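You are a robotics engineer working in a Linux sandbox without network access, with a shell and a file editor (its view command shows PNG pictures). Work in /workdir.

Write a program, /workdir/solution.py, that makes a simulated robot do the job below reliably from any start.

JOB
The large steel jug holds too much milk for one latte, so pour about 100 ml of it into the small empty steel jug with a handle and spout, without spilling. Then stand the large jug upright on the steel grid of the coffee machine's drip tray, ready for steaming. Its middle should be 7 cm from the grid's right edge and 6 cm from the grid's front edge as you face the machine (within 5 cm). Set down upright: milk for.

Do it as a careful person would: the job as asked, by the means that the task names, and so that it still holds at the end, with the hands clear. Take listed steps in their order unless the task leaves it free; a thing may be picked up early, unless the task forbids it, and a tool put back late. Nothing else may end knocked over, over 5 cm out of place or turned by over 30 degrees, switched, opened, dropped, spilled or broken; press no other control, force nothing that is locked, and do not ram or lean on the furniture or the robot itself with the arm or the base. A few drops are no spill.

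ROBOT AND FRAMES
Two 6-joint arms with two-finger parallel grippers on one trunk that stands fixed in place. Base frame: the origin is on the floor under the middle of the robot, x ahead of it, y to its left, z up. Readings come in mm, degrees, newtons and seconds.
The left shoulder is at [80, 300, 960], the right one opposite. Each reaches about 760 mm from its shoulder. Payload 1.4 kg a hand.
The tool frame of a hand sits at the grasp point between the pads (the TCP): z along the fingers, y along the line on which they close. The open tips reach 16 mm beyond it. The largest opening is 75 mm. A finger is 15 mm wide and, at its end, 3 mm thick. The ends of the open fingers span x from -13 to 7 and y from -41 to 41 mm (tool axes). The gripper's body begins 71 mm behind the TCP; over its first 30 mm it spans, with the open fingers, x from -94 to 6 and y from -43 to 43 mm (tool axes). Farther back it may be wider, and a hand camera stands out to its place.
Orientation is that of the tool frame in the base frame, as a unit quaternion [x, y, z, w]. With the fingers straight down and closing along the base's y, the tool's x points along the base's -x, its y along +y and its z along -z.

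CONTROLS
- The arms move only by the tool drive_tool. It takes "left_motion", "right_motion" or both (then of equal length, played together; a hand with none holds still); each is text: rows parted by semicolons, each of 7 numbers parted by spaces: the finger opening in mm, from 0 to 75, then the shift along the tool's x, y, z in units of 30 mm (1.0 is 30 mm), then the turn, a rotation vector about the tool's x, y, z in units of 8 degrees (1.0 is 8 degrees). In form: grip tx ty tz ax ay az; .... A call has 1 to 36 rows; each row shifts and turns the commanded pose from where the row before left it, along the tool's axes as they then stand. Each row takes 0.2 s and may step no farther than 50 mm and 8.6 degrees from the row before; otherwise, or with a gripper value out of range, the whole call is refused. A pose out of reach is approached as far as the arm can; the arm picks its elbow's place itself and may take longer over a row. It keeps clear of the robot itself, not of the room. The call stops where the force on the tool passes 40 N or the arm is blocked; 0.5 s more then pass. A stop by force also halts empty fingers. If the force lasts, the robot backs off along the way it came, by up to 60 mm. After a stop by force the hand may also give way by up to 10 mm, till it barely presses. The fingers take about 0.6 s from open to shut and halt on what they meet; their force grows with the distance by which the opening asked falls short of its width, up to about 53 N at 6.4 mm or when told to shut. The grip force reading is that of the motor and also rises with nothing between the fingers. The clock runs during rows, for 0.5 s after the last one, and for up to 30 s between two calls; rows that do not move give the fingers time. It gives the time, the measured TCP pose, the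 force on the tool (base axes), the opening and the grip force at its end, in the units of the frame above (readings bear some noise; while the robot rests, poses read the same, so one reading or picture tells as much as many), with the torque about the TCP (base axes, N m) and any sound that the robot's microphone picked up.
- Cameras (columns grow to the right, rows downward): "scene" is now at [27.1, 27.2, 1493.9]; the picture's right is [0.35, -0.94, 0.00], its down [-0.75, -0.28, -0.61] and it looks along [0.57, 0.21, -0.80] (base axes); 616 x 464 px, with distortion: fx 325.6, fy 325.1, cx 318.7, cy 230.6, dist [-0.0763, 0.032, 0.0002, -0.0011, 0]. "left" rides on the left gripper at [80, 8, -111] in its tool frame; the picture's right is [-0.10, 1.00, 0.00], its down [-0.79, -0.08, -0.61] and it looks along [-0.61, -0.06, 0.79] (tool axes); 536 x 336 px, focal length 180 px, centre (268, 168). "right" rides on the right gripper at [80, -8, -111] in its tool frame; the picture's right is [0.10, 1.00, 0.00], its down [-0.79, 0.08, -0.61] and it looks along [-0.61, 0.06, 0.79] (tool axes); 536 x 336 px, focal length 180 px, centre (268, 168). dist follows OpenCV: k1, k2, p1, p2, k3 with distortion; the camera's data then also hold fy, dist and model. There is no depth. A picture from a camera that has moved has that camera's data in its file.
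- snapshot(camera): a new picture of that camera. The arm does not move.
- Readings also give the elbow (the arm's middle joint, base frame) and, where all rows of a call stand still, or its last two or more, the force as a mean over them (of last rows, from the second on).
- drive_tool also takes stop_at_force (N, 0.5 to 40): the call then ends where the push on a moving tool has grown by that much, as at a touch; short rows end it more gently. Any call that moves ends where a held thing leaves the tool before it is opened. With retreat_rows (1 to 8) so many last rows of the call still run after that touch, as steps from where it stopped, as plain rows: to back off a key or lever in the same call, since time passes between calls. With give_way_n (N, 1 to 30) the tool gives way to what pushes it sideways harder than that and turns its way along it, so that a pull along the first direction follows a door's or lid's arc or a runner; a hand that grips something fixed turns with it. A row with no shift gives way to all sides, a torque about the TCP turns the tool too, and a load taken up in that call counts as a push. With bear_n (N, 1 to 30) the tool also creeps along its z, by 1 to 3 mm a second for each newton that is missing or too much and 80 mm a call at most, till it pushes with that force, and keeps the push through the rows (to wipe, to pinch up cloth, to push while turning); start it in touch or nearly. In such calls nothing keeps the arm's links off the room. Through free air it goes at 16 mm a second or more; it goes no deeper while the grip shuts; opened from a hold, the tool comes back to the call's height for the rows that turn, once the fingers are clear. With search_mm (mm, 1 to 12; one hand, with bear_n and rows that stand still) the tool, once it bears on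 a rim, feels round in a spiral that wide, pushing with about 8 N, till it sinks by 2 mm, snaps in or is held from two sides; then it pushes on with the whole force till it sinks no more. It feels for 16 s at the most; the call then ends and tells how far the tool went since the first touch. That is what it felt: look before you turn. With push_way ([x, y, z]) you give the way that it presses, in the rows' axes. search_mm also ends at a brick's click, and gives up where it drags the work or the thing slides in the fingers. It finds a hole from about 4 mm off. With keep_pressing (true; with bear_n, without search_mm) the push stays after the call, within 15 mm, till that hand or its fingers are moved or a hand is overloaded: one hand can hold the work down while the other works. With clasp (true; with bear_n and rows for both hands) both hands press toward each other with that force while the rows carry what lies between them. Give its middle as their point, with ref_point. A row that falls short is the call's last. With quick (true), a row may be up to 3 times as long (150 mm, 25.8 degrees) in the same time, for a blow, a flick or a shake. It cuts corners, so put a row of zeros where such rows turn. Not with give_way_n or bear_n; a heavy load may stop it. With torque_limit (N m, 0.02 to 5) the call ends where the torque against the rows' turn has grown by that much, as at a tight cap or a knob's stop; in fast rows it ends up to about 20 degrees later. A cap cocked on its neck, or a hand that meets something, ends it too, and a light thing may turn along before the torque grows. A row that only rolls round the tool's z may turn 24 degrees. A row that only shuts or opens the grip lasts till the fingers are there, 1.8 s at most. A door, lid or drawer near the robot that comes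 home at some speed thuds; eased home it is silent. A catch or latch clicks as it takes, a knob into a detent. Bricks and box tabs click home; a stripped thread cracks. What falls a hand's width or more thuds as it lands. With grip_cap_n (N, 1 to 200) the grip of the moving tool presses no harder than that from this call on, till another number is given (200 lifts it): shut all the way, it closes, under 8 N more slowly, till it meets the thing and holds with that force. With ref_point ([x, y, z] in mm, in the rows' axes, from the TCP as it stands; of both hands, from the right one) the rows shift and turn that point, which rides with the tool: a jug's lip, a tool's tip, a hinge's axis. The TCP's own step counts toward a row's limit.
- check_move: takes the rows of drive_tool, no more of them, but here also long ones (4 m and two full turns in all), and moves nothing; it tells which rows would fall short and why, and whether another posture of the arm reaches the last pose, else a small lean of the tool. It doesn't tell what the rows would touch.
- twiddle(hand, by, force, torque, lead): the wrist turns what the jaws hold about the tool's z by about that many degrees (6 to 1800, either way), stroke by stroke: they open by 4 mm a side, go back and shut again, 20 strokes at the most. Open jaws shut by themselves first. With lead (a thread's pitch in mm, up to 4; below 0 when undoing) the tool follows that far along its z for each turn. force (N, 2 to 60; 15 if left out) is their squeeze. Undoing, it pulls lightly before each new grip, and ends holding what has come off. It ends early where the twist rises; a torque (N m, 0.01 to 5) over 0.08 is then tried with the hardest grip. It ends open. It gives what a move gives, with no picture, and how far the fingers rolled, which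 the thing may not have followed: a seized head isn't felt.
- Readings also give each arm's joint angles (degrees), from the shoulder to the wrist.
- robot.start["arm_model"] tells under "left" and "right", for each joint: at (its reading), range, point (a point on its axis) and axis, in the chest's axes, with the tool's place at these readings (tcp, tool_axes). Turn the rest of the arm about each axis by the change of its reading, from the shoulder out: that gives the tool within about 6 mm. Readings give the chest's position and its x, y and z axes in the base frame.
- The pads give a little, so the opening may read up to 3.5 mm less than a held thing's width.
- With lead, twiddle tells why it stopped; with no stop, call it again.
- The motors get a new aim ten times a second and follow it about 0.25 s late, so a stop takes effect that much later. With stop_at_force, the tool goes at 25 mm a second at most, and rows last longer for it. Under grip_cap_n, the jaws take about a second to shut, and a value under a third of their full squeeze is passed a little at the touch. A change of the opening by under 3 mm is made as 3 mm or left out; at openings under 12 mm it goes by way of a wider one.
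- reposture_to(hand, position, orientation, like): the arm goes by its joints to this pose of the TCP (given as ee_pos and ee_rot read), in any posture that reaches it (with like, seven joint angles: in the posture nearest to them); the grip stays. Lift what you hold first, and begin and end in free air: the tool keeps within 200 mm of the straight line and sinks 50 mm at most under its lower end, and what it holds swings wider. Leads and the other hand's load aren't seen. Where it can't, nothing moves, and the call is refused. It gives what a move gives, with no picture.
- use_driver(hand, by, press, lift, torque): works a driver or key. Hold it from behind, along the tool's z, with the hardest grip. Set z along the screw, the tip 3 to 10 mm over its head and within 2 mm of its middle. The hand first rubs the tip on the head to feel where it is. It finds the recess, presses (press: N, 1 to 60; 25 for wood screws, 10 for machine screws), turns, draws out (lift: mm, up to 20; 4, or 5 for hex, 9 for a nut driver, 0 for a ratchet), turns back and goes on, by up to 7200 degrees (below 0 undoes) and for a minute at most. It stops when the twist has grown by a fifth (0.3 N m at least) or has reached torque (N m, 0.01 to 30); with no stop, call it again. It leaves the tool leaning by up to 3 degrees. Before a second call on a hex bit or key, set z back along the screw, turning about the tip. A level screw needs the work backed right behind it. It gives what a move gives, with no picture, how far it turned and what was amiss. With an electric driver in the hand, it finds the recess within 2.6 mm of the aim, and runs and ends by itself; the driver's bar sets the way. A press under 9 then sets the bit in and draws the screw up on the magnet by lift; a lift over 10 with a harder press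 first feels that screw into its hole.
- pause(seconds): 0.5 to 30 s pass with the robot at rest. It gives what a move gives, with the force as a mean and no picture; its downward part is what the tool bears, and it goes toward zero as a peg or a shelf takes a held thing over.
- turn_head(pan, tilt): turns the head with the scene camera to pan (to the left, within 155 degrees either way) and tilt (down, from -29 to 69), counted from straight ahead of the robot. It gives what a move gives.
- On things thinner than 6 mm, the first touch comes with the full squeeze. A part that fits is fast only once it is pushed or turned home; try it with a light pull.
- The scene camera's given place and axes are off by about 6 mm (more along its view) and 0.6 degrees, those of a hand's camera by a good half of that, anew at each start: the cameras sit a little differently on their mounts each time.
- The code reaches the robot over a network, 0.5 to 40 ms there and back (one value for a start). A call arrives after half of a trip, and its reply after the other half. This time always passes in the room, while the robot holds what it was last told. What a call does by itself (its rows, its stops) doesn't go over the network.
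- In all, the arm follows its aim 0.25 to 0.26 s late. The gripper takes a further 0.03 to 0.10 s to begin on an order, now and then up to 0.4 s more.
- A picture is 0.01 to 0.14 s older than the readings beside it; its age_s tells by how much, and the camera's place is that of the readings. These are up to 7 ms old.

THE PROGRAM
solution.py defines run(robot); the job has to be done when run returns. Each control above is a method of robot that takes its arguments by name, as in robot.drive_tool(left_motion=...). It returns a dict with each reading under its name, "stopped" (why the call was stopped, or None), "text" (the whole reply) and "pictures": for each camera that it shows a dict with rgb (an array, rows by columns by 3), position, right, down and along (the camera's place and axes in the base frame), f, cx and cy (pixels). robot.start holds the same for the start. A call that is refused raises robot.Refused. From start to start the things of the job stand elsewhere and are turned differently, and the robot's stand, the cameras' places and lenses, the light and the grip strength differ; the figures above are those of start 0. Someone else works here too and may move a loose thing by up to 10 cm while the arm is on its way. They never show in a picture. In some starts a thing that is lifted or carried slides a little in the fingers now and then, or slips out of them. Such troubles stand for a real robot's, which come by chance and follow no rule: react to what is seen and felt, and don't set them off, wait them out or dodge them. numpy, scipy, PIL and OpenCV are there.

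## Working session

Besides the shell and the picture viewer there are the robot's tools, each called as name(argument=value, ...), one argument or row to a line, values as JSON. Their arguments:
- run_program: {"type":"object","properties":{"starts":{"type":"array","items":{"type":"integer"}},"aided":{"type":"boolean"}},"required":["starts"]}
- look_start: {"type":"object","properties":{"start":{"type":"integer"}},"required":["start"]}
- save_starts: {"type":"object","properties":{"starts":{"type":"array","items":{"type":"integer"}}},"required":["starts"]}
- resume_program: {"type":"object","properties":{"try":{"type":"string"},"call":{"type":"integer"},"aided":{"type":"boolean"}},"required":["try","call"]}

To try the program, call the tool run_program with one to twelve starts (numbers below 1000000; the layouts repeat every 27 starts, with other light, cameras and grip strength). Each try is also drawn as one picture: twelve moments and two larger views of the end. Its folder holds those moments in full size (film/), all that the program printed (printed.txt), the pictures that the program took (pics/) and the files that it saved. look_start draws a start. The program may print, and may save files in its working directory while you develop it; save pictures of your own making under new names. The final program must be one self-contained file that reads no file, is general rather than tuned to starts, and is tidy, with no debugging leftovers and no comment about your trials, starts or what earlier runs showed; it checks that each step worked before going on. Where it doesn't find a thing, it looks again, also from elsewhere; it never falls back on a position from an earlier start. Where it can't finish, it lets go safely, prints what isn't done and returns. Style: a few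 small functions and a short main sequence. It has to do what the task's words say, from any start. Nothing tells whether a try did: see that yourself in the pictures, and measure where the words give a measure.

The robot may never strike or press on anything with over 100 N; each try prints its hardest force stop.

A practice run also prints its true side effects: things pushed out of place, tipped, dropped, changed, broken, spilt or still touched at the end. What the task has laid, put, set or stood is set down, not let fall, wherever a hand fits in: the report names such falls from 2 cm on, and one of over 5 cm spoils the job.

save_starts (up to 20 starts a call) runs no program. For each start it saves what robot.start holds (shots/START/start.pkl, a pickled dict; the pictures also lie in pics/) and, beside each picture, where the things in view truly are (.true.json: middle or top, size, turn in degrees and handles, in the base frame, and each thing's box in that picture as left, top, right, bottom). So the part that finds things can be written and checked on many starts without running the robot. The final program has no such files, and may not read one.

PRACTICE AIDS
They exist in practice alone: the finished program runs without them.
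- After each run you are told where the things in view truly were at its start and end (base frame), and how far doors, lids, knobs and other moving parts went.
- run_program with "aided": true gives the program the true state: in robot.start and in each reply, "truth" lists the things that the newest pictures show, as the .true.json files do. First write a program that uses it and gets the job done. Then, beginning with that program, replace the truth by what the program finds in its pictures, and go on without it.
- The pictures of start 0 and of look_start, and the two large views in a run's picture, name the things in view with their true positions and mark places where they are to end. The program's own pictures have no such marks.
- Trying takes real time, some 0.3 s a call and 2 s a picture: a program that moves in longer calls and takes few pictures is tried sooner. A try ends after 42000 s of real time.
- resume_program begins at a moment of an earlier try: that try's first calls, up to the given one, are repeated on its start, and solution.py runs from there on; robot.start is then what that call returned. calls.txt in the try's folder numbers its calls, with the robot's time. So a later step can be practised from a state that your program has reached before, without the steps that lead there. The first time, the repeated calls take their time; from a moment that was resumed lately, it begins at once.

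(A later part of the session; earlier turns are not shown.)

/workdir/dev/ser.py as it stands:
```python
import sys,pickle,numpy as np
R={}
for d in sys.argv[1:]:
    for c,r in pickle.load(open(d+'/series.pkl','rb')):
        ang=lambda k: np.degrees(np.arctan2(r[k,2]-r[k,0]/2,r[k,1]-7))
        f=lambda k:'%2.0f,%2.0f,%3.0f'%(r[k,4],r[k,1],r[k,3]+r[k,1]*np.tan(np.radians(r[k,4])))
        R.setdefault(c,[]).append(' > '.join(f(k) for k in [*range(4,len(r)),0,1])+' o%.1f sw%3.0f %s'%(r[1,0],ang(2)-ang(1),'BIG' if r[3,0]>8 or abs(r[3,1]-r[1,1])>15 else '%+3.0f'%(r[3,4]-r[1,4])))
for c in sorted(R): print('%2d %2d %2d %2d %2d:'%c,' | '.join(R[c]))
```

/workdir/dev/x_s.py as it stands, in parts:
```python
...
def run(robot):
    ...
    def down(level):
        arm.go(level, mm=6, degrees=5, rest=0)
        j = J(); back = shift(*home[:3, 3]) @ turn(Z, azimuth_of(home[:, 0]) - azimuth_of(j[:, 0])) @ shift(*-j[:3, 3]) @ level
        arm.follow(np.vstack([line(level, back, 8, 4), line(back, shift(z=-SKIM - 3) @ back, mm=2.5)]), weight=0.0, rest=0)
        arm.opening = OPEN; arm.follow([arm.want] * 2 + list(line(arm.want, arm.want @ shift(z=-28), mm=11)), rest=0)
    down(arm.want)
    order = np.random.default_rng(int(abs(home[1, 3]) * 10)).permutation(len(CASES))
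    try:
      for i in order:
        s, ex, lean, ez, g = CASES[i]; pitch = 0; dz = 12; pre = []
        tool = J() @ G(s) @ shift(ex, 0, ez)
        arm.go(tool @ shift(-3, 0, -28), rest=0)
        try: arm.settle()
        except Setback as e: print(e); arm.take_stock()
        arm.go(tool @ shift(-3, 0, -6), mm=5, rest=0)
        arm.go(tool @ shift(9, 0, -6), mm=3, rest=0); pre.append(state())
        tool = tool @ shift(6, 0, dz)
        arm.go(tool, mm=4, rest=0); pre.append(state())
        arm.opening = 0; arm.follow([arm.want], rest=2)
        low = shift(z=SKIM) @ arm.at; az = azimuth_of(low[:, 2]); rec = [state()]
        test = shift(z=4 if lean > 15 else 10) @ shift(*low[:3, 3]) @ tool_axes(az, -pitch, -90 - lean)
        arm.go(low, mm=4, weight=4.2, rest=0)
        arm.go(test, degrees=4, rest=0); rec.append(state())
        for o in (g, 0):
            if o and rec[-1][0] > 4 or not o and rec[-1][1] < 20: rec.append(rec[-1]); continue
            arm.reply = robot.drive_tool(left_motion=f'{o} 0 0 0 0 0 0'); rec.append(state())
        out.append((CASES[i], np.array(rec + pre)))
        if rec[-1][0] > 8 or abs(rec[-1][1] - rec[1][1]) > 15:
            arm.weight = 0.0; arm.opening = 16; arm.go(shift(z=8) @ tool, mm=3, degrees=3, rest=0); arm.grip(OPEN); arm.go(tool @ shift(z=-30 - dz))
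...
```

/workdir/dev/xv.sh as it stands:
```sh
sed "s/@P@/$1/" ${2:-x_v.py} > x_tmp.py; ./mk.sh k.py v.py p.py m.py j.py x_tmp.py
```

```bash
cd /workdir/dev; cat v.py; python ser.py ../runs/072*
```

```text
from k import *


# ---------------------------------------------------------------- shapes

# A jug's frame has its origin under its axis and x toward the handle; the small jug is the large one scaled.
SMALL = np.diag([0.82, 0.82, 0.82, 1.0])
LIP = np.array([-55.7, 0.0, 109.0])
# The machine's frame has its origin on the grid's front right corner, x to the back and y to the left.
GRID_HEIGHT = COUNTER + 61
MACHINE_EDGES = [
    [(-39, 0, -4), (-39, 268, -4)], [(-41, -22, -59), (-41, 290, -59)], [(109, 0, 0), (109, 160, 0)],
    [(109, 0, 0), (-37, 0, 0), (-41, 0, -55)], [(91, 268, 0), (-37, 268, 0), (-41, 268, -55)],
    [(-41, 84, -57), (-41, 84, -41), (-41, 184, -41), (-41, 184, -57)],
    [(0, 0, 186), (0, 268, 186)], [(0, 0, 294), (0, 268, 294)],
    [(0, 202, 214), (0, 260, 214), (0, 260, 252), (0, 202, 252), (0, 202, 214)]]


def ring(radius, azimuth, height):
    azimuth = np.radians(azimuth)
    return np.stack(np.broadcast_arrays(radius * np.cos(azimuth), radius * np.sin(azimuth), height), -1)


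def wall_radius(height):
    return np.interp(height, [6, 50, 95], [44.0, 41.3, 39.3])


def rim(around):
    spout = np.exp(-((180 - np.abs(around)) / 17.4) ** 3)
    return ring(41.2 + 14.5 * spout, around, 105.2 + 4.1 * spout)


def body_curves(eye):
    """The sides and the foot of a jug as they show from a point in its frame."""
    facing, height = np.degrees(np.arctan2(eye[1], eye[0])), np.linspace(6, 95, 14)
    radius = wall_radius(height)
    half = np.degrees(np.arccos(np.clip((radius - 0.053 * (eye[2] - height)) / np.hypot(*eye[:2]), -1, 1)))
    return [ring(radius, facing + half, height), ring(radius, facing - half, height),
            ring(43.3, facing + np.linspace(-0.9, 0.9, 20) * half[0], 1.5)]


def handle_curves():
    bend = np.linspace(0, np.pi / 2, 4)
    profile = np.r_[np.linspace([42, 0, 97], [64.5, 0, 96.4], 6),
                    np.c_[67.6 + 8.5 * np.sin(bend), 0 * bend, 87.9 + 8.5 * np.cos(bend)],
                    np.linspace([76.1, 0, 84], [72.4, 0, 27], 10)]
    return [profile + 8.9 * Y, profile - 8.9 * Y, np.linspace([72.4, -6, 27], [72.4, 6, 27], 4)]


def sticker_curves():
    around, height = np.linspace(-126, -54, 13), np.linspace(15, 23, 3)
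    return ([ring(wall_radius(edge) + 0.3, around, edge) for edge in (14, 24)]
            + [ring(wall_radius(height) + 0.3, end, height) for end in around[[0, -1]]])


def strokes(curves):
    """The points of some curves and their tangents."""
    return np.vstack(curves), np.vstack([np.gradient(curve, axis=0) for curve in curves])


def bare_jug_outline(eye, more=()):
    """The visible edges of a jug without its handle, which the fingers cover when it is held."""
    points, tangents = strokes([rim(np.r_[-180:-140:3.0, -140:140:7.0, 140:181:3.0]), *body_curves(eye),
                                *sticker_curves(), *more])
    toward = (eye - points) / np.linalg.norm(eye - points, axis=1)[:, None]
    x, y, z = (points[:, None] + toward[:, None] * np.arange(6, 130, 4)[:, None]).T
    behind = ((np.hypot(x, y) < 42.5 - 0.06 * z) & (z > 0) & (z < 103)).any(0)
    under_spout = (points[:, 0] < -30) & (points[:, 2] > 45) & (points[:, 2] < 100)
    return points[~behind & ~under_spout], tangents[~behind & ~under_spout]


def jug_outline(eye):
    return bare_jug_outline(eye, handle_curves())


def unblocked(eye, targets, centres, radii):
    """Whether each target shows from the eye past some balls."""
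    ray = (targets - eye)[..., None, :]
    along = (((centres - eye) * ray).sum(-1) / np.square(ray).sum(-1)).clip(0, 1)
    return (np.linalg.norm(eye + along[..., None] * ray - centres, axis=-1) > radii).all(-1)


def partly_hidden(shape, pose, centres, radii):
    """A shape at about this pose, without what some balls hide of it."""
    def outline(eye):
        points, tangents = shape(eye)
        shown = unblocked(eye, points, apply(inverse(pose), centres), radii / np.linalg.norm(pose[:3, 0]))
        return (points[shown], tangents[shown]) if shown.sum() > 20 else (points, tangents)
    return outline


def machine_outline(eye):
    return strokes([np.linspace(a, b, int(np.linalg.norm(np.subtract(a, b)) / 10) + 3)[1:-1]
                    for edge in MACHINE_EDGES for a, b in zip(edge, edge[1:])])


# ---------------------------------------------------------------- seeing

class View:
    """A picture with its camera, and how strongly edges of twelve directions run through each pixel."""

    def __init__(self, picture):
        self.picture, self.eye = picture, np.array(picture["position"], float)
        grey = np.log(picture["rgb"].astype(np.float32).mean(2) + 12)
        gx, gy, gxx, gxy, gyy = (gaussian_filter(grey, 1.0, order=order)
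                                 for order in [(0, 1), (1, 0), (0, 2), (1, 1), (2, 0)])
        angle = np.arange(12, dtype=np.float32)[:, None, None] * np.float32(np.pi / 12)
        c, s = np.cos(angle), np.sin(angle)
        strength = np.hypot(c * gx + s * gy, c * c * gxx + 2 * c * s * gxy + s * s * gyy)
        strength /= strength + 0.04
        self.edges = {0: strength - 0.7 * np.roll(strength, 6, 0)}
        for blur in (1, 2, 4):
            self.edges[blur] = np.array([cv2.GaussianBlur(layer, (0, 0), blur) for layer in self.edges[0]])

    def pixels(self, points):
        camera = self.picture
        seen = (points - self.eye) @ np.array([camera["right"], camera["down"], camera["along"]]).T
        depth = np.maximum(seen[..., 2], 1.0)
        x, y = seen[..., 0] / depth, seen[..., 1] / depth
        k1, k2, p1, p2, k3 = camera.get("dist", np.zeros(5))
        r2 = np.minimum(x * x + y * y, 2.0)
        gain = 1 + r2 * (k1 + r2 * (k2 + r2 * k3))
        x, y = x * gain + 2 * p1 * x * y + p2 * (r2 + 2 * x * x), y * gain + p1 * (r2 + 2 * y * y) + 2 * p2 * x * y
        return camera["cx"] - 0.5 + camera["f"] * x, camera["cy"] - 0.5 + camera.get("fy", camera["f"]) * y

    def brightness(self, points, colours=slice(3)):
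        layer = np.log(self.picture["rgb"][..., colours].mean(2) + 12)
        return map_coordinates(layer, self.pixels(points)[::-1], order=1, mode="nearest")

    def match(self, poses, outline, blur):
        """How well an outline lies on the picture's edges at each pose."""
        points, tangents = outline
        u, v = self.pixels(apply(poses, points))
        u2, v2 = self.pixels(apply(poses, points + 0.1 * tangents))
        layer = np.round(np.arctan2(u2 - u, v - v2) * 12 / np.pi) % 12
        return map_coordinates(self.edges[blur], [layer, v, u], order=1, cval=0.1).mean(-1)

    def eye_in(self, pose):
        return apply(inverse(pose), [self.eye])[0]

    def fit(self, shape, guess, spread, blurs=(4, 4, 2, 2, 2, 2, 1, 1, 1, 1, 0, 0, 0, 0, 0)):
        """The best pose of a shape and its match; spread is how far the guess may be off, in shifts and turns."""
        random = np.random.default_rng(0)

        def moved(change):
            change = change * spread
            return shift(*change[..., :3].T) @ guess @ shift(z=70) @ spin(change[..., 3:]) @ shift(z=-70)

        mean, covariance = np.zeros(6), np.eye(6)
        for index, blur in enumerate(blurs):
            outline = shape(self.eye_in(moved(mean)))
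            changes = random.multivariate_normal(mean, covariance, 1500 if index < 2 else 400)
            scores = self.match(moved(changes), outline, blur) - 0.002 * np.square(changes).sum(1)
            best = changes[np.argsort(-scores)[:30]]
            mean, covariance = best.mean(0), 1.4 * np.cov(best.T) + 1e-4 * np.eye(6)
        return moved(mean), self.match(moved(mean), outline, 0)


def grid(*axes):
    return [values.ravel() for values in np.meshgrid(*axes)]


def jug_candidates(view, scale, xs, ys):
    """Places on the counter where a jug of this scale fits the picture, each with its match."""
    x, y = grid(xs, ys)
    facing = np.degrees(np.arctan2(view.eye[1] - y, view.eye[0] - x))
    round_part = strokes([ring(41.2, np.arange(0, 360, 9), 105.2), *body_curves(np.array([500, 0, 600]))])
    scores = view.match(shift(x, y, COUNTER) @ turn(Z, facing) @ scale, round_part, 1)
    found = []
    for _ in range(4):
        peak = scores.argmax()
        scores[np.hypot(x - x[peak], y - y[peak]) < 40] = -1
        near = shift(*grid(x[peak] + np.arange(-12, 13, 4), y[peak] + np.arange(-6, 7, 3), COUNTER))
        trials = []
        for yaw in np.arange(0, 360, 8.0):
            poses = near @ turn(Z, yaw) @ scale
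            matches = view.match(poses, jug_outline(view.eye_in(poses[0])), 0)
            trials.append((matches.max(), poses[matches.argmax()]))
        guess = max(trials, key=lambda trial: trial[0])[1]
        found.append(view.fit(jug_outline, guess, [5, 5, 0, 0, 0, 6], (1, 1, 0, 0, 0)))
    return found


def find_jugs(view, machine, scales):
    """The pose and match of each jug; no two may be the same thing, and a jug's steel mirrors the counter."""
    xs, ys = np.arange(350, machine[0, 3] - 55, 5), np.arange(-500, 500, 5)
    counter = np.median(view.brightness(np.stack(grid(xs[::5], ys[::5], COUNTER), -1)))

    def rated(pose, match):
        wall = np.mean(view.brightness(apply(pose, np.vstack(body_curves(view.eye_in(pose))[:2]) * [0.8, 0.8, 0.7])))
        return pose, match * (pose[0, 3] < xs[-1]) - 0.2 * max(counter - wall - 0.35, 0)

    choices = product(*([rated(*found) for found in jug_candidates(view, scale, xs, ys)] for scale in scales))
    apart = [choice for choice in choices
             if all(np.linalg.norm(a[0][:2, 3] - b[0][:2, 3]) > 70 for a, b in combinations(choice, 2))]
    return max(apart, key=lambda choice: sum(match for _, match in choice))


def find_machine(view):
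    poses = shift(*grid(np.arange(640, 820, 8), np.arange(-500, 400, 6), GRID_HEIGHT))
    guess = poses[view.match(poses, machine_outline(None), 2).argmax()]
    return view.fit(machine_outline, guess, [10, 10, 0, 0, 0, 1.5], (2, 2, 1, 1, 1, 0, 0))


# ---------------------------------------------------------------- the milk

def inside_of_jug():
    """The middles of the 2 mm cubes that fill the large jug."""
    x, y, z = grid(np.arange(-57, 45, 2.0), np.arange(-45, 46, 2.0), np.arange(3, 110, 2.0))
    spout = np.hypot(*rim(np.degrees(np.arctan2(y, x)))[:, :2].T) - 40
    inside = np.hypot(x, y) < wall_radius(z) - 1.8 + spout * np.clip((z - 60) / 49, 0, 1) ** 2
    return np.c_[x, y, z][inside]


CUBES, CUBE_ML = inside_of_jug(), 0.008
BLUE = slice(2, 3)  # milk in shadow differs from the steel most in this colour


def tilt_for(volume):
    """The tilt at which so much milk just reaches the lip."""
    tilts = np.arange(85, 15, -1.0)
    below = [((CUBES - LIP) @ [np.sin(angle), 0, np.cos(angle)] < 0).sum() for angle in np.radians(tilts)]
    return np.interp(volume, CUBE_ML * np.array(below), tilts)


def milk_volume(view, jug):
    """The milk in a nearly upright jug, from the line where it meets the far wall, and that line's contrast."""
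    eye, levels = view.eye_in(jug), np.arange(10, 88, 0.25)[:, None]
    around = np.degrees(np.arctan2(-eye[1], -eye[0])) + np.linspace(-50, 50, 41)
    edge = ring(wall_radius(levels) - 1, around, levels)
    edge[..., 2] -= edge[..., :2] @ jug[2, :2]
    at_rim = edge + (eye - edge) * (105 - edge[..., 2:]) / (eye[2] - edge[..., 2:])
    visible = np.hypot(at_rim[..., 0], at_rim[..., 1]) < 36
    below, above = (view.brightness(apply(jug, edge + offset * Z), BLUE) for offset in (-1.5, 1.5))
    rise = below - above
    contrast = gaussian_filter((rise.clip(-0.3, 0.3) * visible).sum(1) / np.maximum(visible.sum(1), 20), 2)
    level = levels[contrast.argmax(), 0]
    return CUBE_ML * ((level - CUBES[:, 2]) / 2 + 0.5).clip(0, 1).sum(), contrast.max()
 2 -2  0  0 15:  5,36,  8 >  8,37, -2 >  8,36, -3 >  8,36, -3 o2.8 sw 17  +4 |  4,44,  4 >  9,44, -3 > 10,44, -3 >  9,45, -4 o2.7 sw 10  +2
 2 -2 12  0 15:  6,36,  7 > 10,37, -2 > 11,38, -1 > 11,39, -1 o2.8 sw  8  +1 |  5,42,  6 >  8,42, -5 >  8,42, -5 >  8,43, -4 o2.7 sw 23  -0
 2  2  0  0 15:  3,36,  3 > 10,37, -2 > 12,36, -3 > 12,40, -1 o2.8 sw 16  -0 |  6,43,  8 > 10,44, -2 > 10,44, -3 > 10,45, -2 o2.7 sw 14  +1
 2  2 12  0 15:  5,36,  5 > 10,36, -2 > 11,37, -1 > 17,42,  1 o3.0 sw 30 BIG |  7,43,  9 > 11,44, -1 > 11,44, -2 > 11,45, -2 o2.7 sw 22  +5
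13 -2  0  0 15: 15,36,  4 > 14,37, -4 > 14,36, -5 > 15,38, -4 o2.8 sw -0  -0 | 14,43,  6 > 16,44, -6 > 16,43, -8 > 17,47, -7 o2.7 sw  1  -0
13 -2 12  0 15: 13,37,  2 > 14,37, -4 > 15,37, -4 > 16,38, -4 o2.8 sw  2  -1 | 16,43,  6 > 17,43, -6 > 17,44, -6 > 19,44, -5 o2.7 sw 27 BIG
13  2  0  0 15: 14,36,  2 > 14,37, -5 > 15,36, -5 > 16,40, -4 o2.8 sw  1  +0
13  2 12  0 15: 14,36,  1 > 14,36, -4 > 14,36, -5 > 14,38, -3 o2.8 sw  0  +0
24 -2  0  0 15: 26,38,  3 > 28,41, -3 > 28,40, -4 > 28,40, -4 o2.8 sw  7  +0 | 26,42,  6 > 29,46, -2 > 29,46, -3 > 29,46, -3 o2.7 sw 17  -1
24 -2 12  0 15: 25,43,  5 > 28,47, -3 > 28,46, -3 > 29,46, -1 o2.7 sw 30 BIG
24  2  0  0 15: 14,36, -5 > 15,39, -4 > 16,40, -6 > 17,38, -7 o2.8 sw  1  +0 | 31,42, 14 > 35,46,  9 > 34,45,  8 > 34,47,  8 o2.7 sw 12  -4
24  2 12  0 15: 25,37,  2 > 30,40, -3 > 29,40, -3 > 29,41, -3 o2.8 sw 38 BIG | 32,42, 18 > 35,46, 10 > 34,46,  9 > 35,45, 10 o2.7 sw 36 BIG
```

```bash
cd /workdir/dev; cp x_s.py x_s0.py
sed -i 's/s, ex, lean, ez, g = CASES\[i\]; pitch = 0; dz = 12; pre = \[\]/s, ex, dz, ez, g = CASES[i]; pitch = 0; lean = 0; pre = []/' x_s.py
sed -i 's/list(line(arm.want, arm.want @ shift(z=-28), mm=11))/list(line(arm.want, arm.want @ shift(-3, 0, -32), mm=11))/' x_s.py
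./xv.sh "[(s, 0, dz, 0, 15) for s in (5, 8, 10, 12, 14, 17) for dz in (12, 22)]" x_s.py; tail -32 ../solution.py | head -12
```

```text
        j = J(); back = shift(*home[:3, 3]) @ turn(Z, azimuth_of(home[:, 0]) - azimuth_of(j[:, 0])) @ shift(*-j[:3, 3]) @ level
        arm.follow(np.vstack([line(level, back, 8, 4), line(back, shift(z=-SKIM - 3) @ back, mm=2.5)]), weight=0.0, rest=0)
        arm.opening = OPEN; arm.follow([arm.want] * 2 + list(line(arm.want, arm.want @ shift(z=-28), mm=11)), rest=0)
    down(arm.want)
    order = np.random.default_rng(int(abs(home[1, 3]) * 10)).permutation(len(CASES))
    try:
      for i in order:
        s, ex, lean, ez, g = CASES[i]; pitch = 0; dz = 12; pre = []
        tool = J() @ G(s) @ shift(ex, 0, ez)
        arm.go(tool @ shift(-3, 0, -28), rest=0)
        try: arm.settle()
        except Setback as e: print(e); arm.take_stock()bash: ./xv.sh: Permission denied
```

run_program(
  starts=[22,49,76],
  aided=true,
)

```text
start 22: the program ran to its end; ended at 276 s after 182 calls; force stops 0; side effects: something was spilt; picture: runs/073_start22/film.png
truly, at the start (base frame, mm): milk jug middle [571.0, 6.0, 955.0], turned 68.0 degrees; small milk jug middle [483.0, 317.0, 945.0], turned 11.0 degrees; brewing spot top [792.0, 122.0, 961.0], turned -90.0 degrees; top coffee cabinet drawer middle [555.0, 100.0, 771.0], slid to 0.0 (shut 0.0, open 475.0)
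truly, at the end (base frame, mm): milk jug middle [575.0, 4.0, 955.0], turned 50.0 degrees
truly, parts that move: top coffee cabinet drawer slides from 0 (shut) to 475 (open) mm: 0 at the start, 0 to 0 on the way, 0 at the end; steam wand turns from 0 (shut) to 45 (open) degrees: -0 at the start, -0 to -0 on the way, -0 at the end; two-cup button slides from 0 (shut) to 2 (open) mm: -0 at the start, -0 to -0 on the way, -0 at the end; one-cup button slides from 0 (shut) to 2 (open) mm: -0 at the start, -0 to -0 on the way, -0 at the end; program button slides from 0 (shut) to 2 (open) mm: -0 at the start, -0 to -0 on the way, -0 at the end; dose dial turns from 0 (shut) to 60 (open) degrees: 60 at the start, 60 to 60 on the way, 60 at the end; grind button slides from 0 (shut) to 2 (open) mm: -0 at the start, -0 to -0 on the way, -0 at the end; power button slides from 0 (shut) to 2 (open) mm: -0 at the start, -0 to -0 on the way, -0 at the end
12

start 49: the program ran to its end; ended at 164 s after 98 calls; force stops 0; side effects: spilled 11 ml or g; something was spilt; picture: runs/073_start49/film.png
truly, at the start (base frame, mm): milk jug middle [571.0, 6.0, 955.0], turned 68.0 degrees; small milk jug middle [483.0, 317.0, 945.0], turned 11.0 degrees; brewing spot top [792.0, 122.0, 961.0], turned -90.0 degrees; top coffee cabinet drawer middle [555.0, 100.0, 771.0], slid to 0.0 (shut 0.0, open 475.0)
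truly, at the end (base frame, mm): milk jug middle [588.0, 57.0, 955.0], turned 101.0 degrees; brewing spot top [792.0, 122.0, 961.0], turned -90.0 degrees
truly, parts that move: top coffee cabinet drawer slides from 0 (shut) to 475 (open) mm: 0 at the start, 0 to 0 on the way, 0 at the end; steam wand turns from 0 (shut) to 45 (open) degrees: -0 at the start, -0 to -0 on the way, -0 at the end; two-cup button slides from 0 (shut) to 2 (open) mm: -0 at the start, -0 to -0 on the way, -0 at the end; one-cup button slides from 0 (shut) to 2 (open) mm: -0 at the start, -0 to -0 on the way, -0 at the end; program button slides from 0 (shut) to 2 (open) mm: -0 at the start, -0 to -0 on the way, -0 at the end; dose dial turns from 0 (shut) to 60 (open) degrees: 60 at the start, 60 to 60 on the way, 60 at the end; grind button slides from 0 (shut) to 2 (open) mm: -0 at the start, -0 to -0 on the way, -0 at the end; power button slides from 0 (shut) to 2 (open) mm: -0 at the start, -0 to -0 on the way, -0 at the end
fell
6

start 76: the program ran to its end; ended at 276 s after 174 calls; force stops 0; side effects: spilled 3 ml or g; something was spilt; picture: runs/073_start76/film.png
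truly, at the start (base frame, mm): milk jug middle [571.0, 6.0, 955.0], turned 68.0 degrees; small milk jug middle [483.0, 317.0, 945.0], turned 11.0 degrees; brewing spot top [792.0, 122.0, 961.0], turned -90.0 degrees; top coffee cabinet drawer middle [555.0, 100.0, 771.0], slid to 0.0 (shut 0.0, open 475.0)
truly, at the end (base frame, mm): milk jug middle [603.0, 8.0, 955.0], turned 55.0 degrees
truly, parts that move: top coffee cabinet drawer slides from 0 (shut) to 475 (open) mm: 0 at the start, 0 to 0 on the way, 0 at the end; steam wand turns from 0 (shut) to 45 (open) degrees: -0 at the start, -0 to -0 on the way, -0 at the end; two-cup button slides from 0 (shut) to 2 (open) mm: -0 at the start, -0 to -0 on the way, -0 at the end; one-cup button slides from 0 (shut) to 2 (open) mm: -0 at the start, -0 to -0 on the way, -0 at the end; program button slides from 0 (shut) to 2 (open) mm: -0 at the start, -0 to -0 on the way, -0 at the end; dose dial turns from 0 (shut) to 60 (open) degrees: 60 at the start, 60 to 60 on the way, 60 at the end; grind button slides from 0 (shut) to 2 (open) mm: -0 at the start, -0 to -0 on the way, -0 at the end; power button slides from 0 (shut) to 2 (open) mm: -0 at the start, -0 to -0 on the way, -0 at the end
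12
```

```bash
cd /workdir/dev; python ser.py ../runs/073*; chmod +x xv.sh; grep -n "CASES\[i\]" x_s.py | head -2; grep -n "shift(-3, 0, -32)" x_s.py | wc -l
```

```text
 2 -2  0  0 15:  6,34,  6 > 10,35, -2 > 12,35, -3 > 13,36, -3 o2.8 sw 17  -1 |  9,32,  9 > 11,32, -2 > 12,33, -2 > 13,33, -2 o2.8 sw 11  +3
 2 -2 12  0 15:  6,35,  7 > 11,35, -3 > 11,34, -3 > 11,37, -3 o2.8 sw  4  +1 |  4,43,  4 >  9,43, -3 > 10,43, -2 > 10,44, -1 o2.7 sw 24  +7 |  9,32, 11 > 11,32, -2 > 13,33, -2 > 14,33, -2 o2.8 sw  4  -1
 2  2  0  0 15:  5,35,  4 > 11,34, -3 > 13,35, -3 > 12,36, -4 o2.8 sw  2  -0 |  7,32,  8 > 11,33, -2 > 13,32, -2 > 13,32, -3 o2.8 sw 12  +2
 2  2 12  0 15:  6,34,  6 > 11,35, -3 > 12,35, -4 > 12,36, -3 o2.8 sw  1  -0 |  7,42,  9 > 12,43,  2 > 12,42,  1 > 12,44,  2 o2.7 sw 21  +2 |  8,32,  9 > 12,33, -1 > 13,33, -1 > 14,34, -1 o2.8 sw 24 BIG
13 -2  0  0 15: 16,34, -2 > 16,35, -3 > 16,35, -5 > 16,37, -4 o8.1 sw  0  -1 | 15,42,  4 > 17,44, -6 > 18,42, -7 > 18,44, -7 o2.7 sw  1  -1 | 18,33,  7 > 18,34, -3 > 19,34, -3 > 19,34, -4 o2.8 sw  7  +1
13 -2 12  0 15: 14,35, -3 > 15,35, -3 > 15,34, -5 > 15,36, -4 o2.8 sw  0  -0 | 14,42,  5 > 16,42, -7 > 17,42, -8 > 18,44, -5 o2.7 sw  5  +0 | 17,32,  7 > 18,33, -3 > 19,33, -3 > 19,34, -3 o2.8 sw 23 BIG
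13  2  0  0 15: 14,34,  3 > 14,35, -4 > 14,34, -4 > 15,36, -4 o2.8 sw  1  +0 | 16,33,  4 > 16,33, -3 > 17,34, -3 > 18,34, -2 o2.8 sw 10  +2
13  2 12  0 15: 15,35,  1 > 15,36, -3 > 16,35, -5 > 18,37, -4 o2.8 sw 25 BIG | 16,33,  5 > 16,34, -3 > 16,33, -3 > 17,34, -4 o2.8 sw  5  +1
24 -2  0  0 15: 24,35,  2 > 27,40, -4 > 27,39, -4 > 27,39, -5 o2.8 sw  8  +1 | 28,33,  5 > 30,37, -1 > 30,37, -2 > 30,37, -2 o2.8 sw  6  +0
24 -2 12  0 15: 26,36,  4 > 28,39, -4 > 28,39, -4 > 28,40, -2 o2.8 sw 10  +1 | 26,41,  6 > 31,45, -1 > 30,44, -1 > 31,45, -1 o2.7 sw 35 BIG | 29,34,  6 > 31,38, -1 > 31,38, -1 > 31,38, -1 o2.8 sw 31 BIG
24  2  0  0 15: 25,35,  0 > 28,39, -3 > 28,39, -3 > 28,39, -3 o2.8 sw 17  +3 | 25,33,  1 > 27,38, -2 > 26,36, -4 > 27,37, -3 o2.8 sw  6  +1
24  2 12  0 15: 25,36,  2 > 28,38, -3 > 28,38, -4 > 28,37, -4 o2.8 sw  9  +2 | 30,41, 13 > 35,44,  8 > 35,44,  9 > 35,44,  8 o2.7 sw 28 BIG | 25,34,  1 > 28,37, -2 > 28,36, -3 > 28,37, -2 o2.8 sw  9  +1
36:        s, ex, dz, ez, g = CASES[i]; pitch = 0; lean = 0; pre = []
53:        out.append((CASES[i], np.array(rec + pre)))
1
```

```bash
cd /workdir/dev; sed -i 's/test = shift(z=4 if lean > 15 else 10)/test = shift(z=20)/' x_s.py
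./xv.sh "[(s, 0, dz, 0, 15) for s in (6, 8, 10, 12, 14, 17) for dz in (12, 22)]" x_s.py && grep -n "^CASES\|test = shift" ../solution.py
```

```text
1081:CASES = [(s, 0, dz, 0, 15) for s in (6, 8, 10, 12, 14, 17) for dz in (12, 22)]
1124:        test = shift(z=20) @ shift(*low[:3, 3]) @ tool_axes(az, -pitch, -90 - lean)
```

run_program(
  starts=[22,49,76],
  aided=true,
)

```text
start 22: the program ran to its end; ended at 303 s after 193 calls; force stops 0; side effects: none; picture: runs/074_start22/film.png
truly, at the start (base frame, mm): milk jug middle [571.0, 6.0, 955.0], turned 68.0 degrees; small milk jug middle [483.0, 317.0, 945.0], turned 11.0 degrees; brewing spot top [792.0, 122.0, 961.0], turned -90.0 degrees; top coffee cabinet drawer middle [555.0, 100.0, 771.0], slid to 0.0 (shut 0.0, open 475.0)
truly, at the end (base frame, mm): milk jug middle [574.0, 5.0, 955.0], turned 50.0 degrees
truly, parts that move: top coffee cabinet drawer slides from 0 (shut) to 475 (open) mm: 0 at the start, 0 to 0 on the way, 0 at the end; steam wand turns from 0 (shut) to 45 (open) degrees: -0 at the start, -0 to -0 on the way, -0 at the end; two-cup button slides from 0 (shut) to 2 (open) mm: -0 at the start, -0 to -0 on the way, -0 at the end; one-cup button slides from 0 (shut) to 2 (open) mm: -0 at the start, -0 to -0 on the way, -0 at the end; program button slides from 0 (shut) to 2 (open) mm: -0 at the start, -0 to -0 on the way, -0 at the end; dose dial turns from 0 (shut) to 60 (open) degrees: 60 at the start, 60 to 60 on the way, 60 at the end; grind button slides from 0 (shut) to 2 (open) mm: -0 at the start, -0 to -0 on the way, -0 at the end; power button slides from 0 (shut) to 2 (open) mm: -0 at the start, -0 to -0 on the way, -0 at the end
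something holds the left arm back
something holds the left arm back
something holds the left arm back
12

start 49: the program ran to its end; ended at 110 s after 60 calls; force stops 0; side effects: spilled 6 ml or g; something was spilt; picture: runs/074_start49/film.png
truly, at the start (base frame, mm): milk jug middle [571.0, 6.0, 955.0], turned 68.0 degrees; small milk jug middle [483.0, 317.0, 945.0], turned 11.0 degrees; brewing spot top [792.0, 122.0, 961.0], turned -90.0 degrees; top coffee cabinet drawer middle [555.0, 100.0, 771.0], slid to 0.0 (shut 0.0, open 475.0)
truly, at the end (base frame, mm): milk jug middle [608.0, 58.0, 955.0], turned 69.0 degrees; brewing spot top [792.0, 122.0, 961.0], turned -90.0 degrees
truly, parts that move: top coffee cabinet drawer slides from 0 (shut) to 475 (open) mm: 0 at the start, 0 to 0 on the way, 0 at the end; steam wand turns from 0 (shut) to 45 (open) degrees: -0 at the start, -0 to -0 on the way, -0 at the end; two-cup button slides from 0 (shut) to 2 (open) mm: -0 at the start, -0 to -0 on the way, -0 at the end; one-cup button slides from 0 (shut) to 2 (open) mm: -0 at the start, -0 to -0 on the way, -0 at the end; program button slides from 0 (shut) to 2 (open) mm: -0 at the start, -0 to -0 on the way, -0 at the end; dose dial turns from 0 (shut) to 60 (open) degrees: 60 at the start, 60 to 60 on the way, 60 at the end; grind button slides from 0 (shut) to 2 (open) mm: -0 at the start, -0 to -0 on the way, -0 at the end; power button slides from 0 (shut) to 2 (open) mm: -0 at the start, -0 to -0 on the way, -0 at the end
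fell
3

start 76: the program ran to its end; ended at 147 s after 88 calls; force stops 0; side effects: something was spilt; picture: runs/074_start76/film.png
truly, at the start (base frame, mm): milk jug middle [571.0, 6.0, 955.0], turned 68.0 degrees; small milk jug middle [483.0, 317.0, 945.0], turned 11.0 degrees; brewing spot top [792.0, 122.0, 961.0], turned -90.0 degrees; top coffee cabinet drawer middle [555.0, 100.0, 771.0], slid to 0.0 (shut 0.0, open 475.0)
truly, at the end (base frame, mm): milk jug middle [640.0, 89.0, 955.0], turned -34.0 degrees; brewing spot top [793.0, 122.0, 961.0], turned -90.0 degrees
truly, parts that move: top coffee cabinet drawer slides from 0 (shut) to 475 (open) mm: 0 at the start, 0 to 0 on the way, 0 at the end; steam wand turns from 0 (shut) to 45 (open) degrees: -0 at the start, -0 to -0 on the way, -0 at the end; two-cup button slides from 0 (shut) to 2 (open) mm: -0 at the start, -0 to -0 on the way, -0 at the end; one-cup button slides from 0 (shut) to 2 (open) mm: -0 at the start, -0 to -0 on the way, -0 at the end; program button slides from 0 (shut) to 2 (open) mm: -0 at the start, -0 to -0 on the way, -0 at the end; dose dial turns from 0 (shut) to 60 (open) degrees: 60 at the start, 60 to 60 on the way, 60 at the end; grind button slides from 0 (shut) to 2 (open) mm: -0 at the start, -0 to -0 on the way, -0 at the end; power button slides from 0 (shut) to 2 (open) mm: -0 at the start, -0 to -0 on the way, -0 at the end
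something holds the left arm back
fell
5
```

```bash
cd /workdir/dev; python ser.py ../runs/074*
```

```text
 6  0 12  0 15: 12,35, -4 > 13,36, -4 > 14,36, -4 > 14,38, -3 o2.8 sw  3  +0 |  9,41,  6 > 14,43, -0 > 14,42, -1 > 13,45, -2 o2.7 sw 23 +11 | 11,32,  6 > 12,33, -2 > 13,32, -3 > 13,34, -3 o2.8 sw  6  +2
 6  0 22  0 15:  8,35,  5 > 10,35, -4 > 11,36, -5 > 11,36, -4 o2.8 sw  1  -0 |  9,42,  5 > 13,44, -5 > 15,45, -5 > 14,47, -5 o2.7 sw 23 BIG
 8  0 12  0 15: 10,34, -3 > 10,35, -3 > 12,36, -4 > 12,37, -4 o2.8 sw  3  +0
 8  0 22  0 15: 10,35,  4 > 10,36, -4 > 11,35, -5 > 12,36, -4 o2.8 sw 25 BIG
10  0 12  0 15: 12,35,  3 > 11,36, -5 > 12,35, -6 > 12,36, -6 o2.8 sw  1  -0 | 13,32,  6 > 14,33, -2 > 15,32, -3 > 14,34, -3 o2.8 sw  2  +0
10  0 22  0 15: 11,34,  4 > 14,38, -5 > 15,37, -6 > 15,37, -6 o2.8 sw  5  -0
12  0 12  0 15: 15,35, -4 > 15,36, -4 > 17,36, -6 > 17,36, -6 o2.8 sw  0  -0 | 27,33, -3 > 26,34, -3 > 27,34, -4 > 27,35, -2 o2.8 sw 30 BIG
12  0 22  0 15: 12,35,  2 > 14,36, -5 > 15,35, -6 > 15,35, -6 o2.8 sw  1  -1
14  0 12  0 15: 12,35, -3 > 12,36, -4 > 12,36, -5 > 13,38, -5 o2.8 sw  2  +0 | 16,43,  6 > 17,43, -7 > 18,43, -8 > 18,47, -6 o2.7 sw 24 BIG | 17,33,  6 > 18,34, -2 > 19,33, -4 > 20,33, -4 o2.8 sw 14  +2
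14  0 22  0 15: 22,36, -4 > 23,37, -5 > 23,37, -5 > 23,37, -5 o2.8 sw 19 BIG | 17,32,  5 > 18,34, -3 > 18,34, -4 > 19,34, -3 o2.8 sw  9  +2
17  0 12  0 15: 14,35, -3 > 14,37, -4 > 16,36, -6 > 16,37, -6 o2.8 sw  3  -0
17  0 22  0 15: 19,36,  1 > 20,36, -5 > 20,37, -6 > 21,38, -6 o2.8 sw  2  -1
```

```bash
cd /workdir/dev; ls bak015 bak049 old8 old13; grep -n -A6 "^GRASPS\|def grasps\|def grasp" bak015/*.py old8/*.py old13/*.py sol015.py | cut -c1-190 | head -70; for f in x_gr.py x_w.py x_fin.py x_lo.py; do echo "== $f"; head -c 900 $f; done
```

```text
bak015:
j.py
k.py
m.py
p.py
spy.py
v.py

bak049:
j.py
k.py
m.py
p.py
spy.py
v.py

old13:
j.py
k.py
m.py
p.py
spy.py
v.py

old8:
j.py
k.py
m.py
p.py
v.py
bak015/p.py:25:GRASPS = ([Grasp(hand, shift(53.5 / np.cos(np.radians(slant)), 0, 94)
bak015/p.py-26-                 @ tool_axes(side * (slant - 90), 0, -side * 90.0) @ shift(z=-3), True)
bak015/p.py-27-           for hand in SIDE for side in (1, -1) for slant in (2, 13, 24)]
bak015/p.py-28-          + [Grasp(hand, turn(Z, azimuth) @ shift(39, 0, 99) @ tool_axes(side * 90.0, 38), False)
bak015/p.py-29-             for hand in SIDE for side in (1, -1) for azimuth in (-125.0, -95.0, -65.0, 65.0, 95.0, 125.0)])
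bak015/p.py-30-SKIM, CLEAR = 18.0, 120.0  # lifts for moving the jug on the counter, and over the small jug
bak015/p.py-31-AZIMUTHS = np.arange(0, 360, 12.0)
--
old8/j.py:113:def grasp_index(grasp):
old8/j.py-114-    return next(index for index, other in enumerate(GRASPS) if other is grasp)
old8/j.py-115-
old8/j.py-116-
old8/j.py-117-def take_hold(job, goal_risk):
old8/j.py-118-    """Gets the jug into a grasp that serves a goal, turning it on the counter first where need be."""
old8/j.py-119-    for _ in range(6):
--
old8/p.py:24:GRASPS = ([Grasp(hand, shift(51 / np.cos(np.radians(slant)), 0, 94)
old8/p.py-25-                 @ tool_axes(side * (slant - 90), 0, -side * 90.0) @ shift(z=-2), True)
old8/p.py-26-           for hand in SIDE for side in (1, -1) for slant in (2, 13, 24)]
old8/p.py-27-          + [Grasp(hand, turn(Z, azimuth) @ shift(39, 0, 99) @ tool_axes(side * 90.0, 38), False)
old8/p.py-28-             for hand in SIDE for side in (1, -1) for azimuth in (-125.0, -95.0, -65.0, 65.0, 95.0, 125.0)])
old8/p.py-29-SKIM, CLEAR = 18.0, 120.0  # lifts for moving the jug on the counter, and over the small jug
old8/p.py-30-AZIMUTHS = np.arange(0, 360, 12.0)
--
old13/j.py:124:def grasp_index(grasp):
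old13/j.py-125-    return next(index for index, other in enumerate(GRASPS) if other is grasp)
old13/j.py-126-
old13/j.py-127-
old13/j.py-128-def take_hold(job, goal_risk):
old13/j.py-129-    """Gets the jug into a grasp that serves a goal, turning it on the counter first where need be."""
old13/j.py-130-    for _ in range(6):
--
old13/p.py:25:GRASPS = ([Grasp(hand, shift(53.5 / np.cos(np.radians(slant)), 0, 94)
old13/p.py-26-                 @ tool_axes(side * (slant - 90), 0, -side * 90.0) @ shift(z=-3), True)
old13/p.py-27-           for hand in SIDE for side in (1, -1) for slant in (2, 13, 24)]
old13/p.py-28-          + [Grasp(hand, turn(Z, azimuth) @ shift(39, 0, 99) @ tool_axes(side * 90.0, 38), False)
old13/p.py-29-             for hand in SIDE for side in (1, -1) for azimuth in (-125.0, -95.0, -65.0, 65.0, 95.0, 125.0)])
old13/p.py-30-SKIM, CLEAR = 18.0, 120.0  # lifts for moving the jug on the counter, and over the small jug
old13/p.py-31-AZIMUTHS = np.arange(0, 360, 12.0)
--
sol015.py:401:GRASPS = ([Grasp(hand, shift(53.5 / np.cos(np.radians(slant)), 0, 94)
sol015.py-402-                 @ tool_axes(side * (slant - 90), 0, -side * 90.0) @ shift(z=-3), True)
sol015.py-403-           for hand in SIDE for side in (1, -1) for slant in (2, 13, 24)]
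sol015.py-404-          + [Grasp(hand, turn(Z, azimuth) @ shift(39, 0, 99) @ tool_axes(side * 90.0, 38), False)
sol015.py-405-             for hand in SIDE for side in (1, -1) for azimuth in (-125.0, -95.0, -65.0, 65.0, 95.0, 125.0)])
sol015.py-406-SKIM, CLEAR = 18.0, 120.0  # lifts for moving the jug on the counter, and over the small jug
sol015.py-407-AZIMUTHS = np.arange(0, 360, 12.0)
== x_gr.py
def run(robot):
    robot = Spy(robot)
    try:
        job = Job(robot); survey(job)
        side, slant = -1, 26
        g = Grasp('right', turn(Z, side * slant) @ shift(51, 0, 94) @ tool_axes(-side * 90.0, 0, -side * 90.0) @ shift(z=22), True)
        print(pick_risk(job.room, g, job.jug), g.tool.round(2), GRASPS[11].tool.round(2))
        pick_up(job, g); arm = job.hold.arm
        arm.leave(weight_of(job.volume)); print(arm.reply['right_opening'])
        robot.pause(seconds=1.0); robot.snapshot(camera='scene')
    finally: pickle.dump(LOG, open('log.pkl', 'wb'))
== x_w.py
def tr(r):
    return [(t['centre'],t['yaw'],t['tilt']) for t in r.get('truth',[]) if t['name']=='milk jug']
def show(r,h='left'):
    print(r['clock'],r[h+'_ee_pos'],r[h+'_opening'],r[h+'_finger_force'],tr(r),[r[k] for k in r if 'sound' in k])
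def run(robot):
    show(robot.start); robot.snapshot(camera='left'); robot.snapshot(camera='scene')
    import pickle
    L=[e for e in pickle.loads(ROWS)]
    for rows in L:
        rows=rows.split(';')
        for i in range(0,len(rows),2):
            show(robot.drive_tool(left_motion=';'.join(rows[i:i+2])))
    robot.snapshot(camera='left')
== x_fin.py
def run(robot):
    job = Job(robot); clear_view(job); robot.turn_head(pan=5, tilt=45); robot.pause(seconds=.5)
    arm = job.arms['left']; eye = np.array(robot.snapshot(camera='scene')['pictures']['scene']['position'])
    ray = np.array([np.cos(np.radians(50)), 0, -np.sin(np.radians(50))])
    T = shift(*(eye + 300 * ray)); T[:3, 2] = -Y; T[:3, 1] = ray; T[:3, 0] = np.cross(T[:3, 1], T[:3, 2])
    print(joints('left', T))
    travel(job, arm, T); arm.settle(3); arm.grip(0); robot.snapshot(camera='scene'); print(arm.read.tolist())
    arm.go(T @ turn(Z, 90)); arm.settle(3); robot.snapshot(camera='scene'); print(arm.read.tolist())
== x_lo.py

LEAN, PX, PZ, REPS = @P@
GRASPS[:12] = [Grasp(hand, shift(PX / np.cos(np.radians(slant)), 0, 94) @ tool_axes(side * (slant - 90), 0, -side * 90.0) @ shift(z=PZ), True)
           for hand in SIDE for side in (1, -1) for slant in (2, 13, 24)]
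def leaning(jug, lean):
    leaned = shift(53, 0, 95) @ turn(Y, -lean) @ shift(-53, 0, -95)
    return shift(z=max(0, -apply(leaned, [(-43, 0, 0)])[0, 2])) @ jug @ leaned
def _run(robot):
    job = Job(robot); survey(job); home = job.jug
    for rep in range(REPS):
      try:
        pinch_jug(job, GRASPS[0])
        hold, arm = job.hold, job.hold.arm
        J = hold.jug
        def say(tag=''):
            t = [t for t in arm.reply.get('truth', []) if t['name'] == 'milk jug']
            print(tag, arm.reply[arm.hand + '_opening'], *(t and [*map(int, t[0]['centre']), int(t[0]['yaw']), t[0]['tilt']]), end=' |')
        say(); job.view(arm.hand)
   
```

```bash
cd /workdir/runs; ls 074_start22 074_start22/pics 074_start22/film 069_start106/pics 068_start106/pics | head -70; cat ../dev/mont.py; cat ../dev/x_fin.py | tail -5
```

```text
068_start106/pics:
049_left.json
049_left.png
054_left.json
054_left.png

069_start106/pics:
055_left.json
055_left.png
061_left.json
061_left.png

074_start22:
calls.txt
film
film.png
pics
printed.txt
series.pkl
solution.py

074_start22/film:
00_0s.png
01_20s.png
02_45s.png
03_64s.png
04_82s.png
05_102s.png
06_127s.png
07_149s.png
08_176s.png
09_208s.png
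10_260s.png
11_303s.png

074_start22/pics:
000_left.json
000_left.png
000_right.json
000_right.png
000_scene.json
000_scene.png
006_scene.json
006_scene.png
011_left.json
011_left.png
013_left.json
013_left.png
import sys
from PIL import Image, ImageDraw
def montage(files, cols, scale, out='/tmp/a.png', crop=None):
    ims=[Image.open(f).convert('RGB') if isinstance(f,str) else Image.fromarray(f) for f in files]
    if crop: ims=[i.crop(crop) for i in ims]
    w=int(max(i.width for i in ims)*scale); h=int(max(i.height for i in ims)*scale)
    W=Image.new('RGB',(w*cols,h*((len(ims)+cols-1)//cols)))
    for k,i in enumerate(ims):
        W.paste(i.resize((int(i.width*scale),int(i.height*scale)),Image.LANCZOS),(w*(k%cols),h*(k//cols)))
        if isinstance(files[k],str): ImageDraw.Draw(W).text((w*(k%cols)+3,h*(k//cols)+3),files[k][-28:],fill=(255,255,0))
    W.save(out)
if __name__=='__main__':
    montage(sys.argv[3:],int(sys.argv[1]),float(sys.argv[2]))
    ray = np.array([np.cos(np.radians(50)), 0, -np.sin(np.radians(50))])
    T = shift(*(eye + 300 * ray)); T[:3, 2] = -Y; T[:3, 1] = ray; T[:3, 0] = np.cross(T[:3, 1], T[:3, 2])
    print(joints('left', T))
    travel(job, arm, T); arm.settle(3); arm.grip(0); robot.snapshot(camera='scene'); print(arm.read.tolist())
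    arm.go(T @ turn(Z, 90)); arm.settle(3); robot.snapshot(camera='scene'); print(arm.read.tolist())
```

View /workdir/runs/074_start22/film.png

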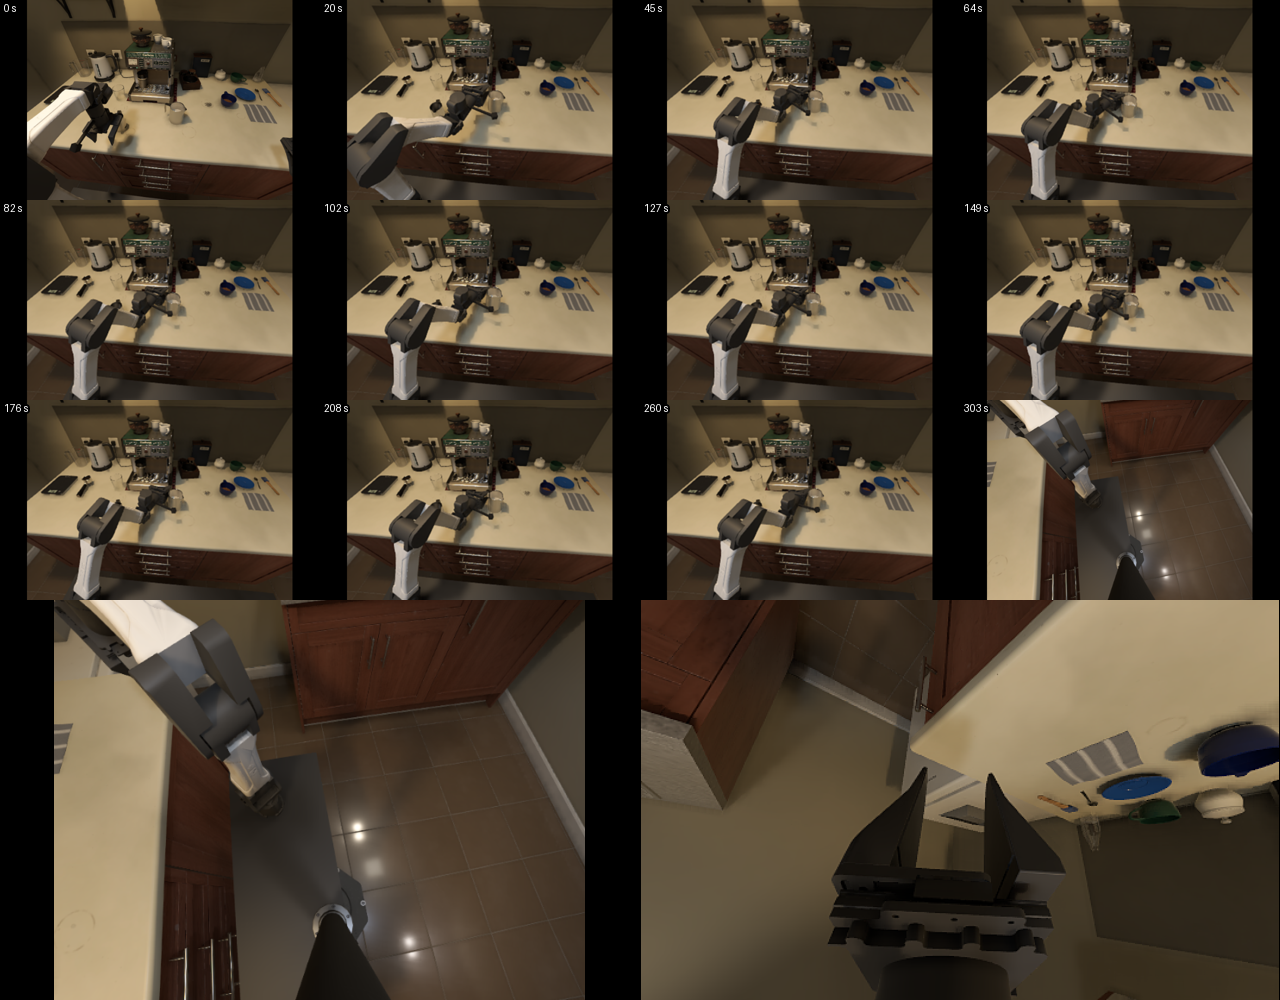

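```bash
cd /workdir/runs; python ../dev/mont.py 2 1.4 069_start106/pics/055_left.png 069_start106/pics/061_left.png 074_start22/pics/013_left.png 074_start22/pics/011_left.png
```

```text
(no output)
```

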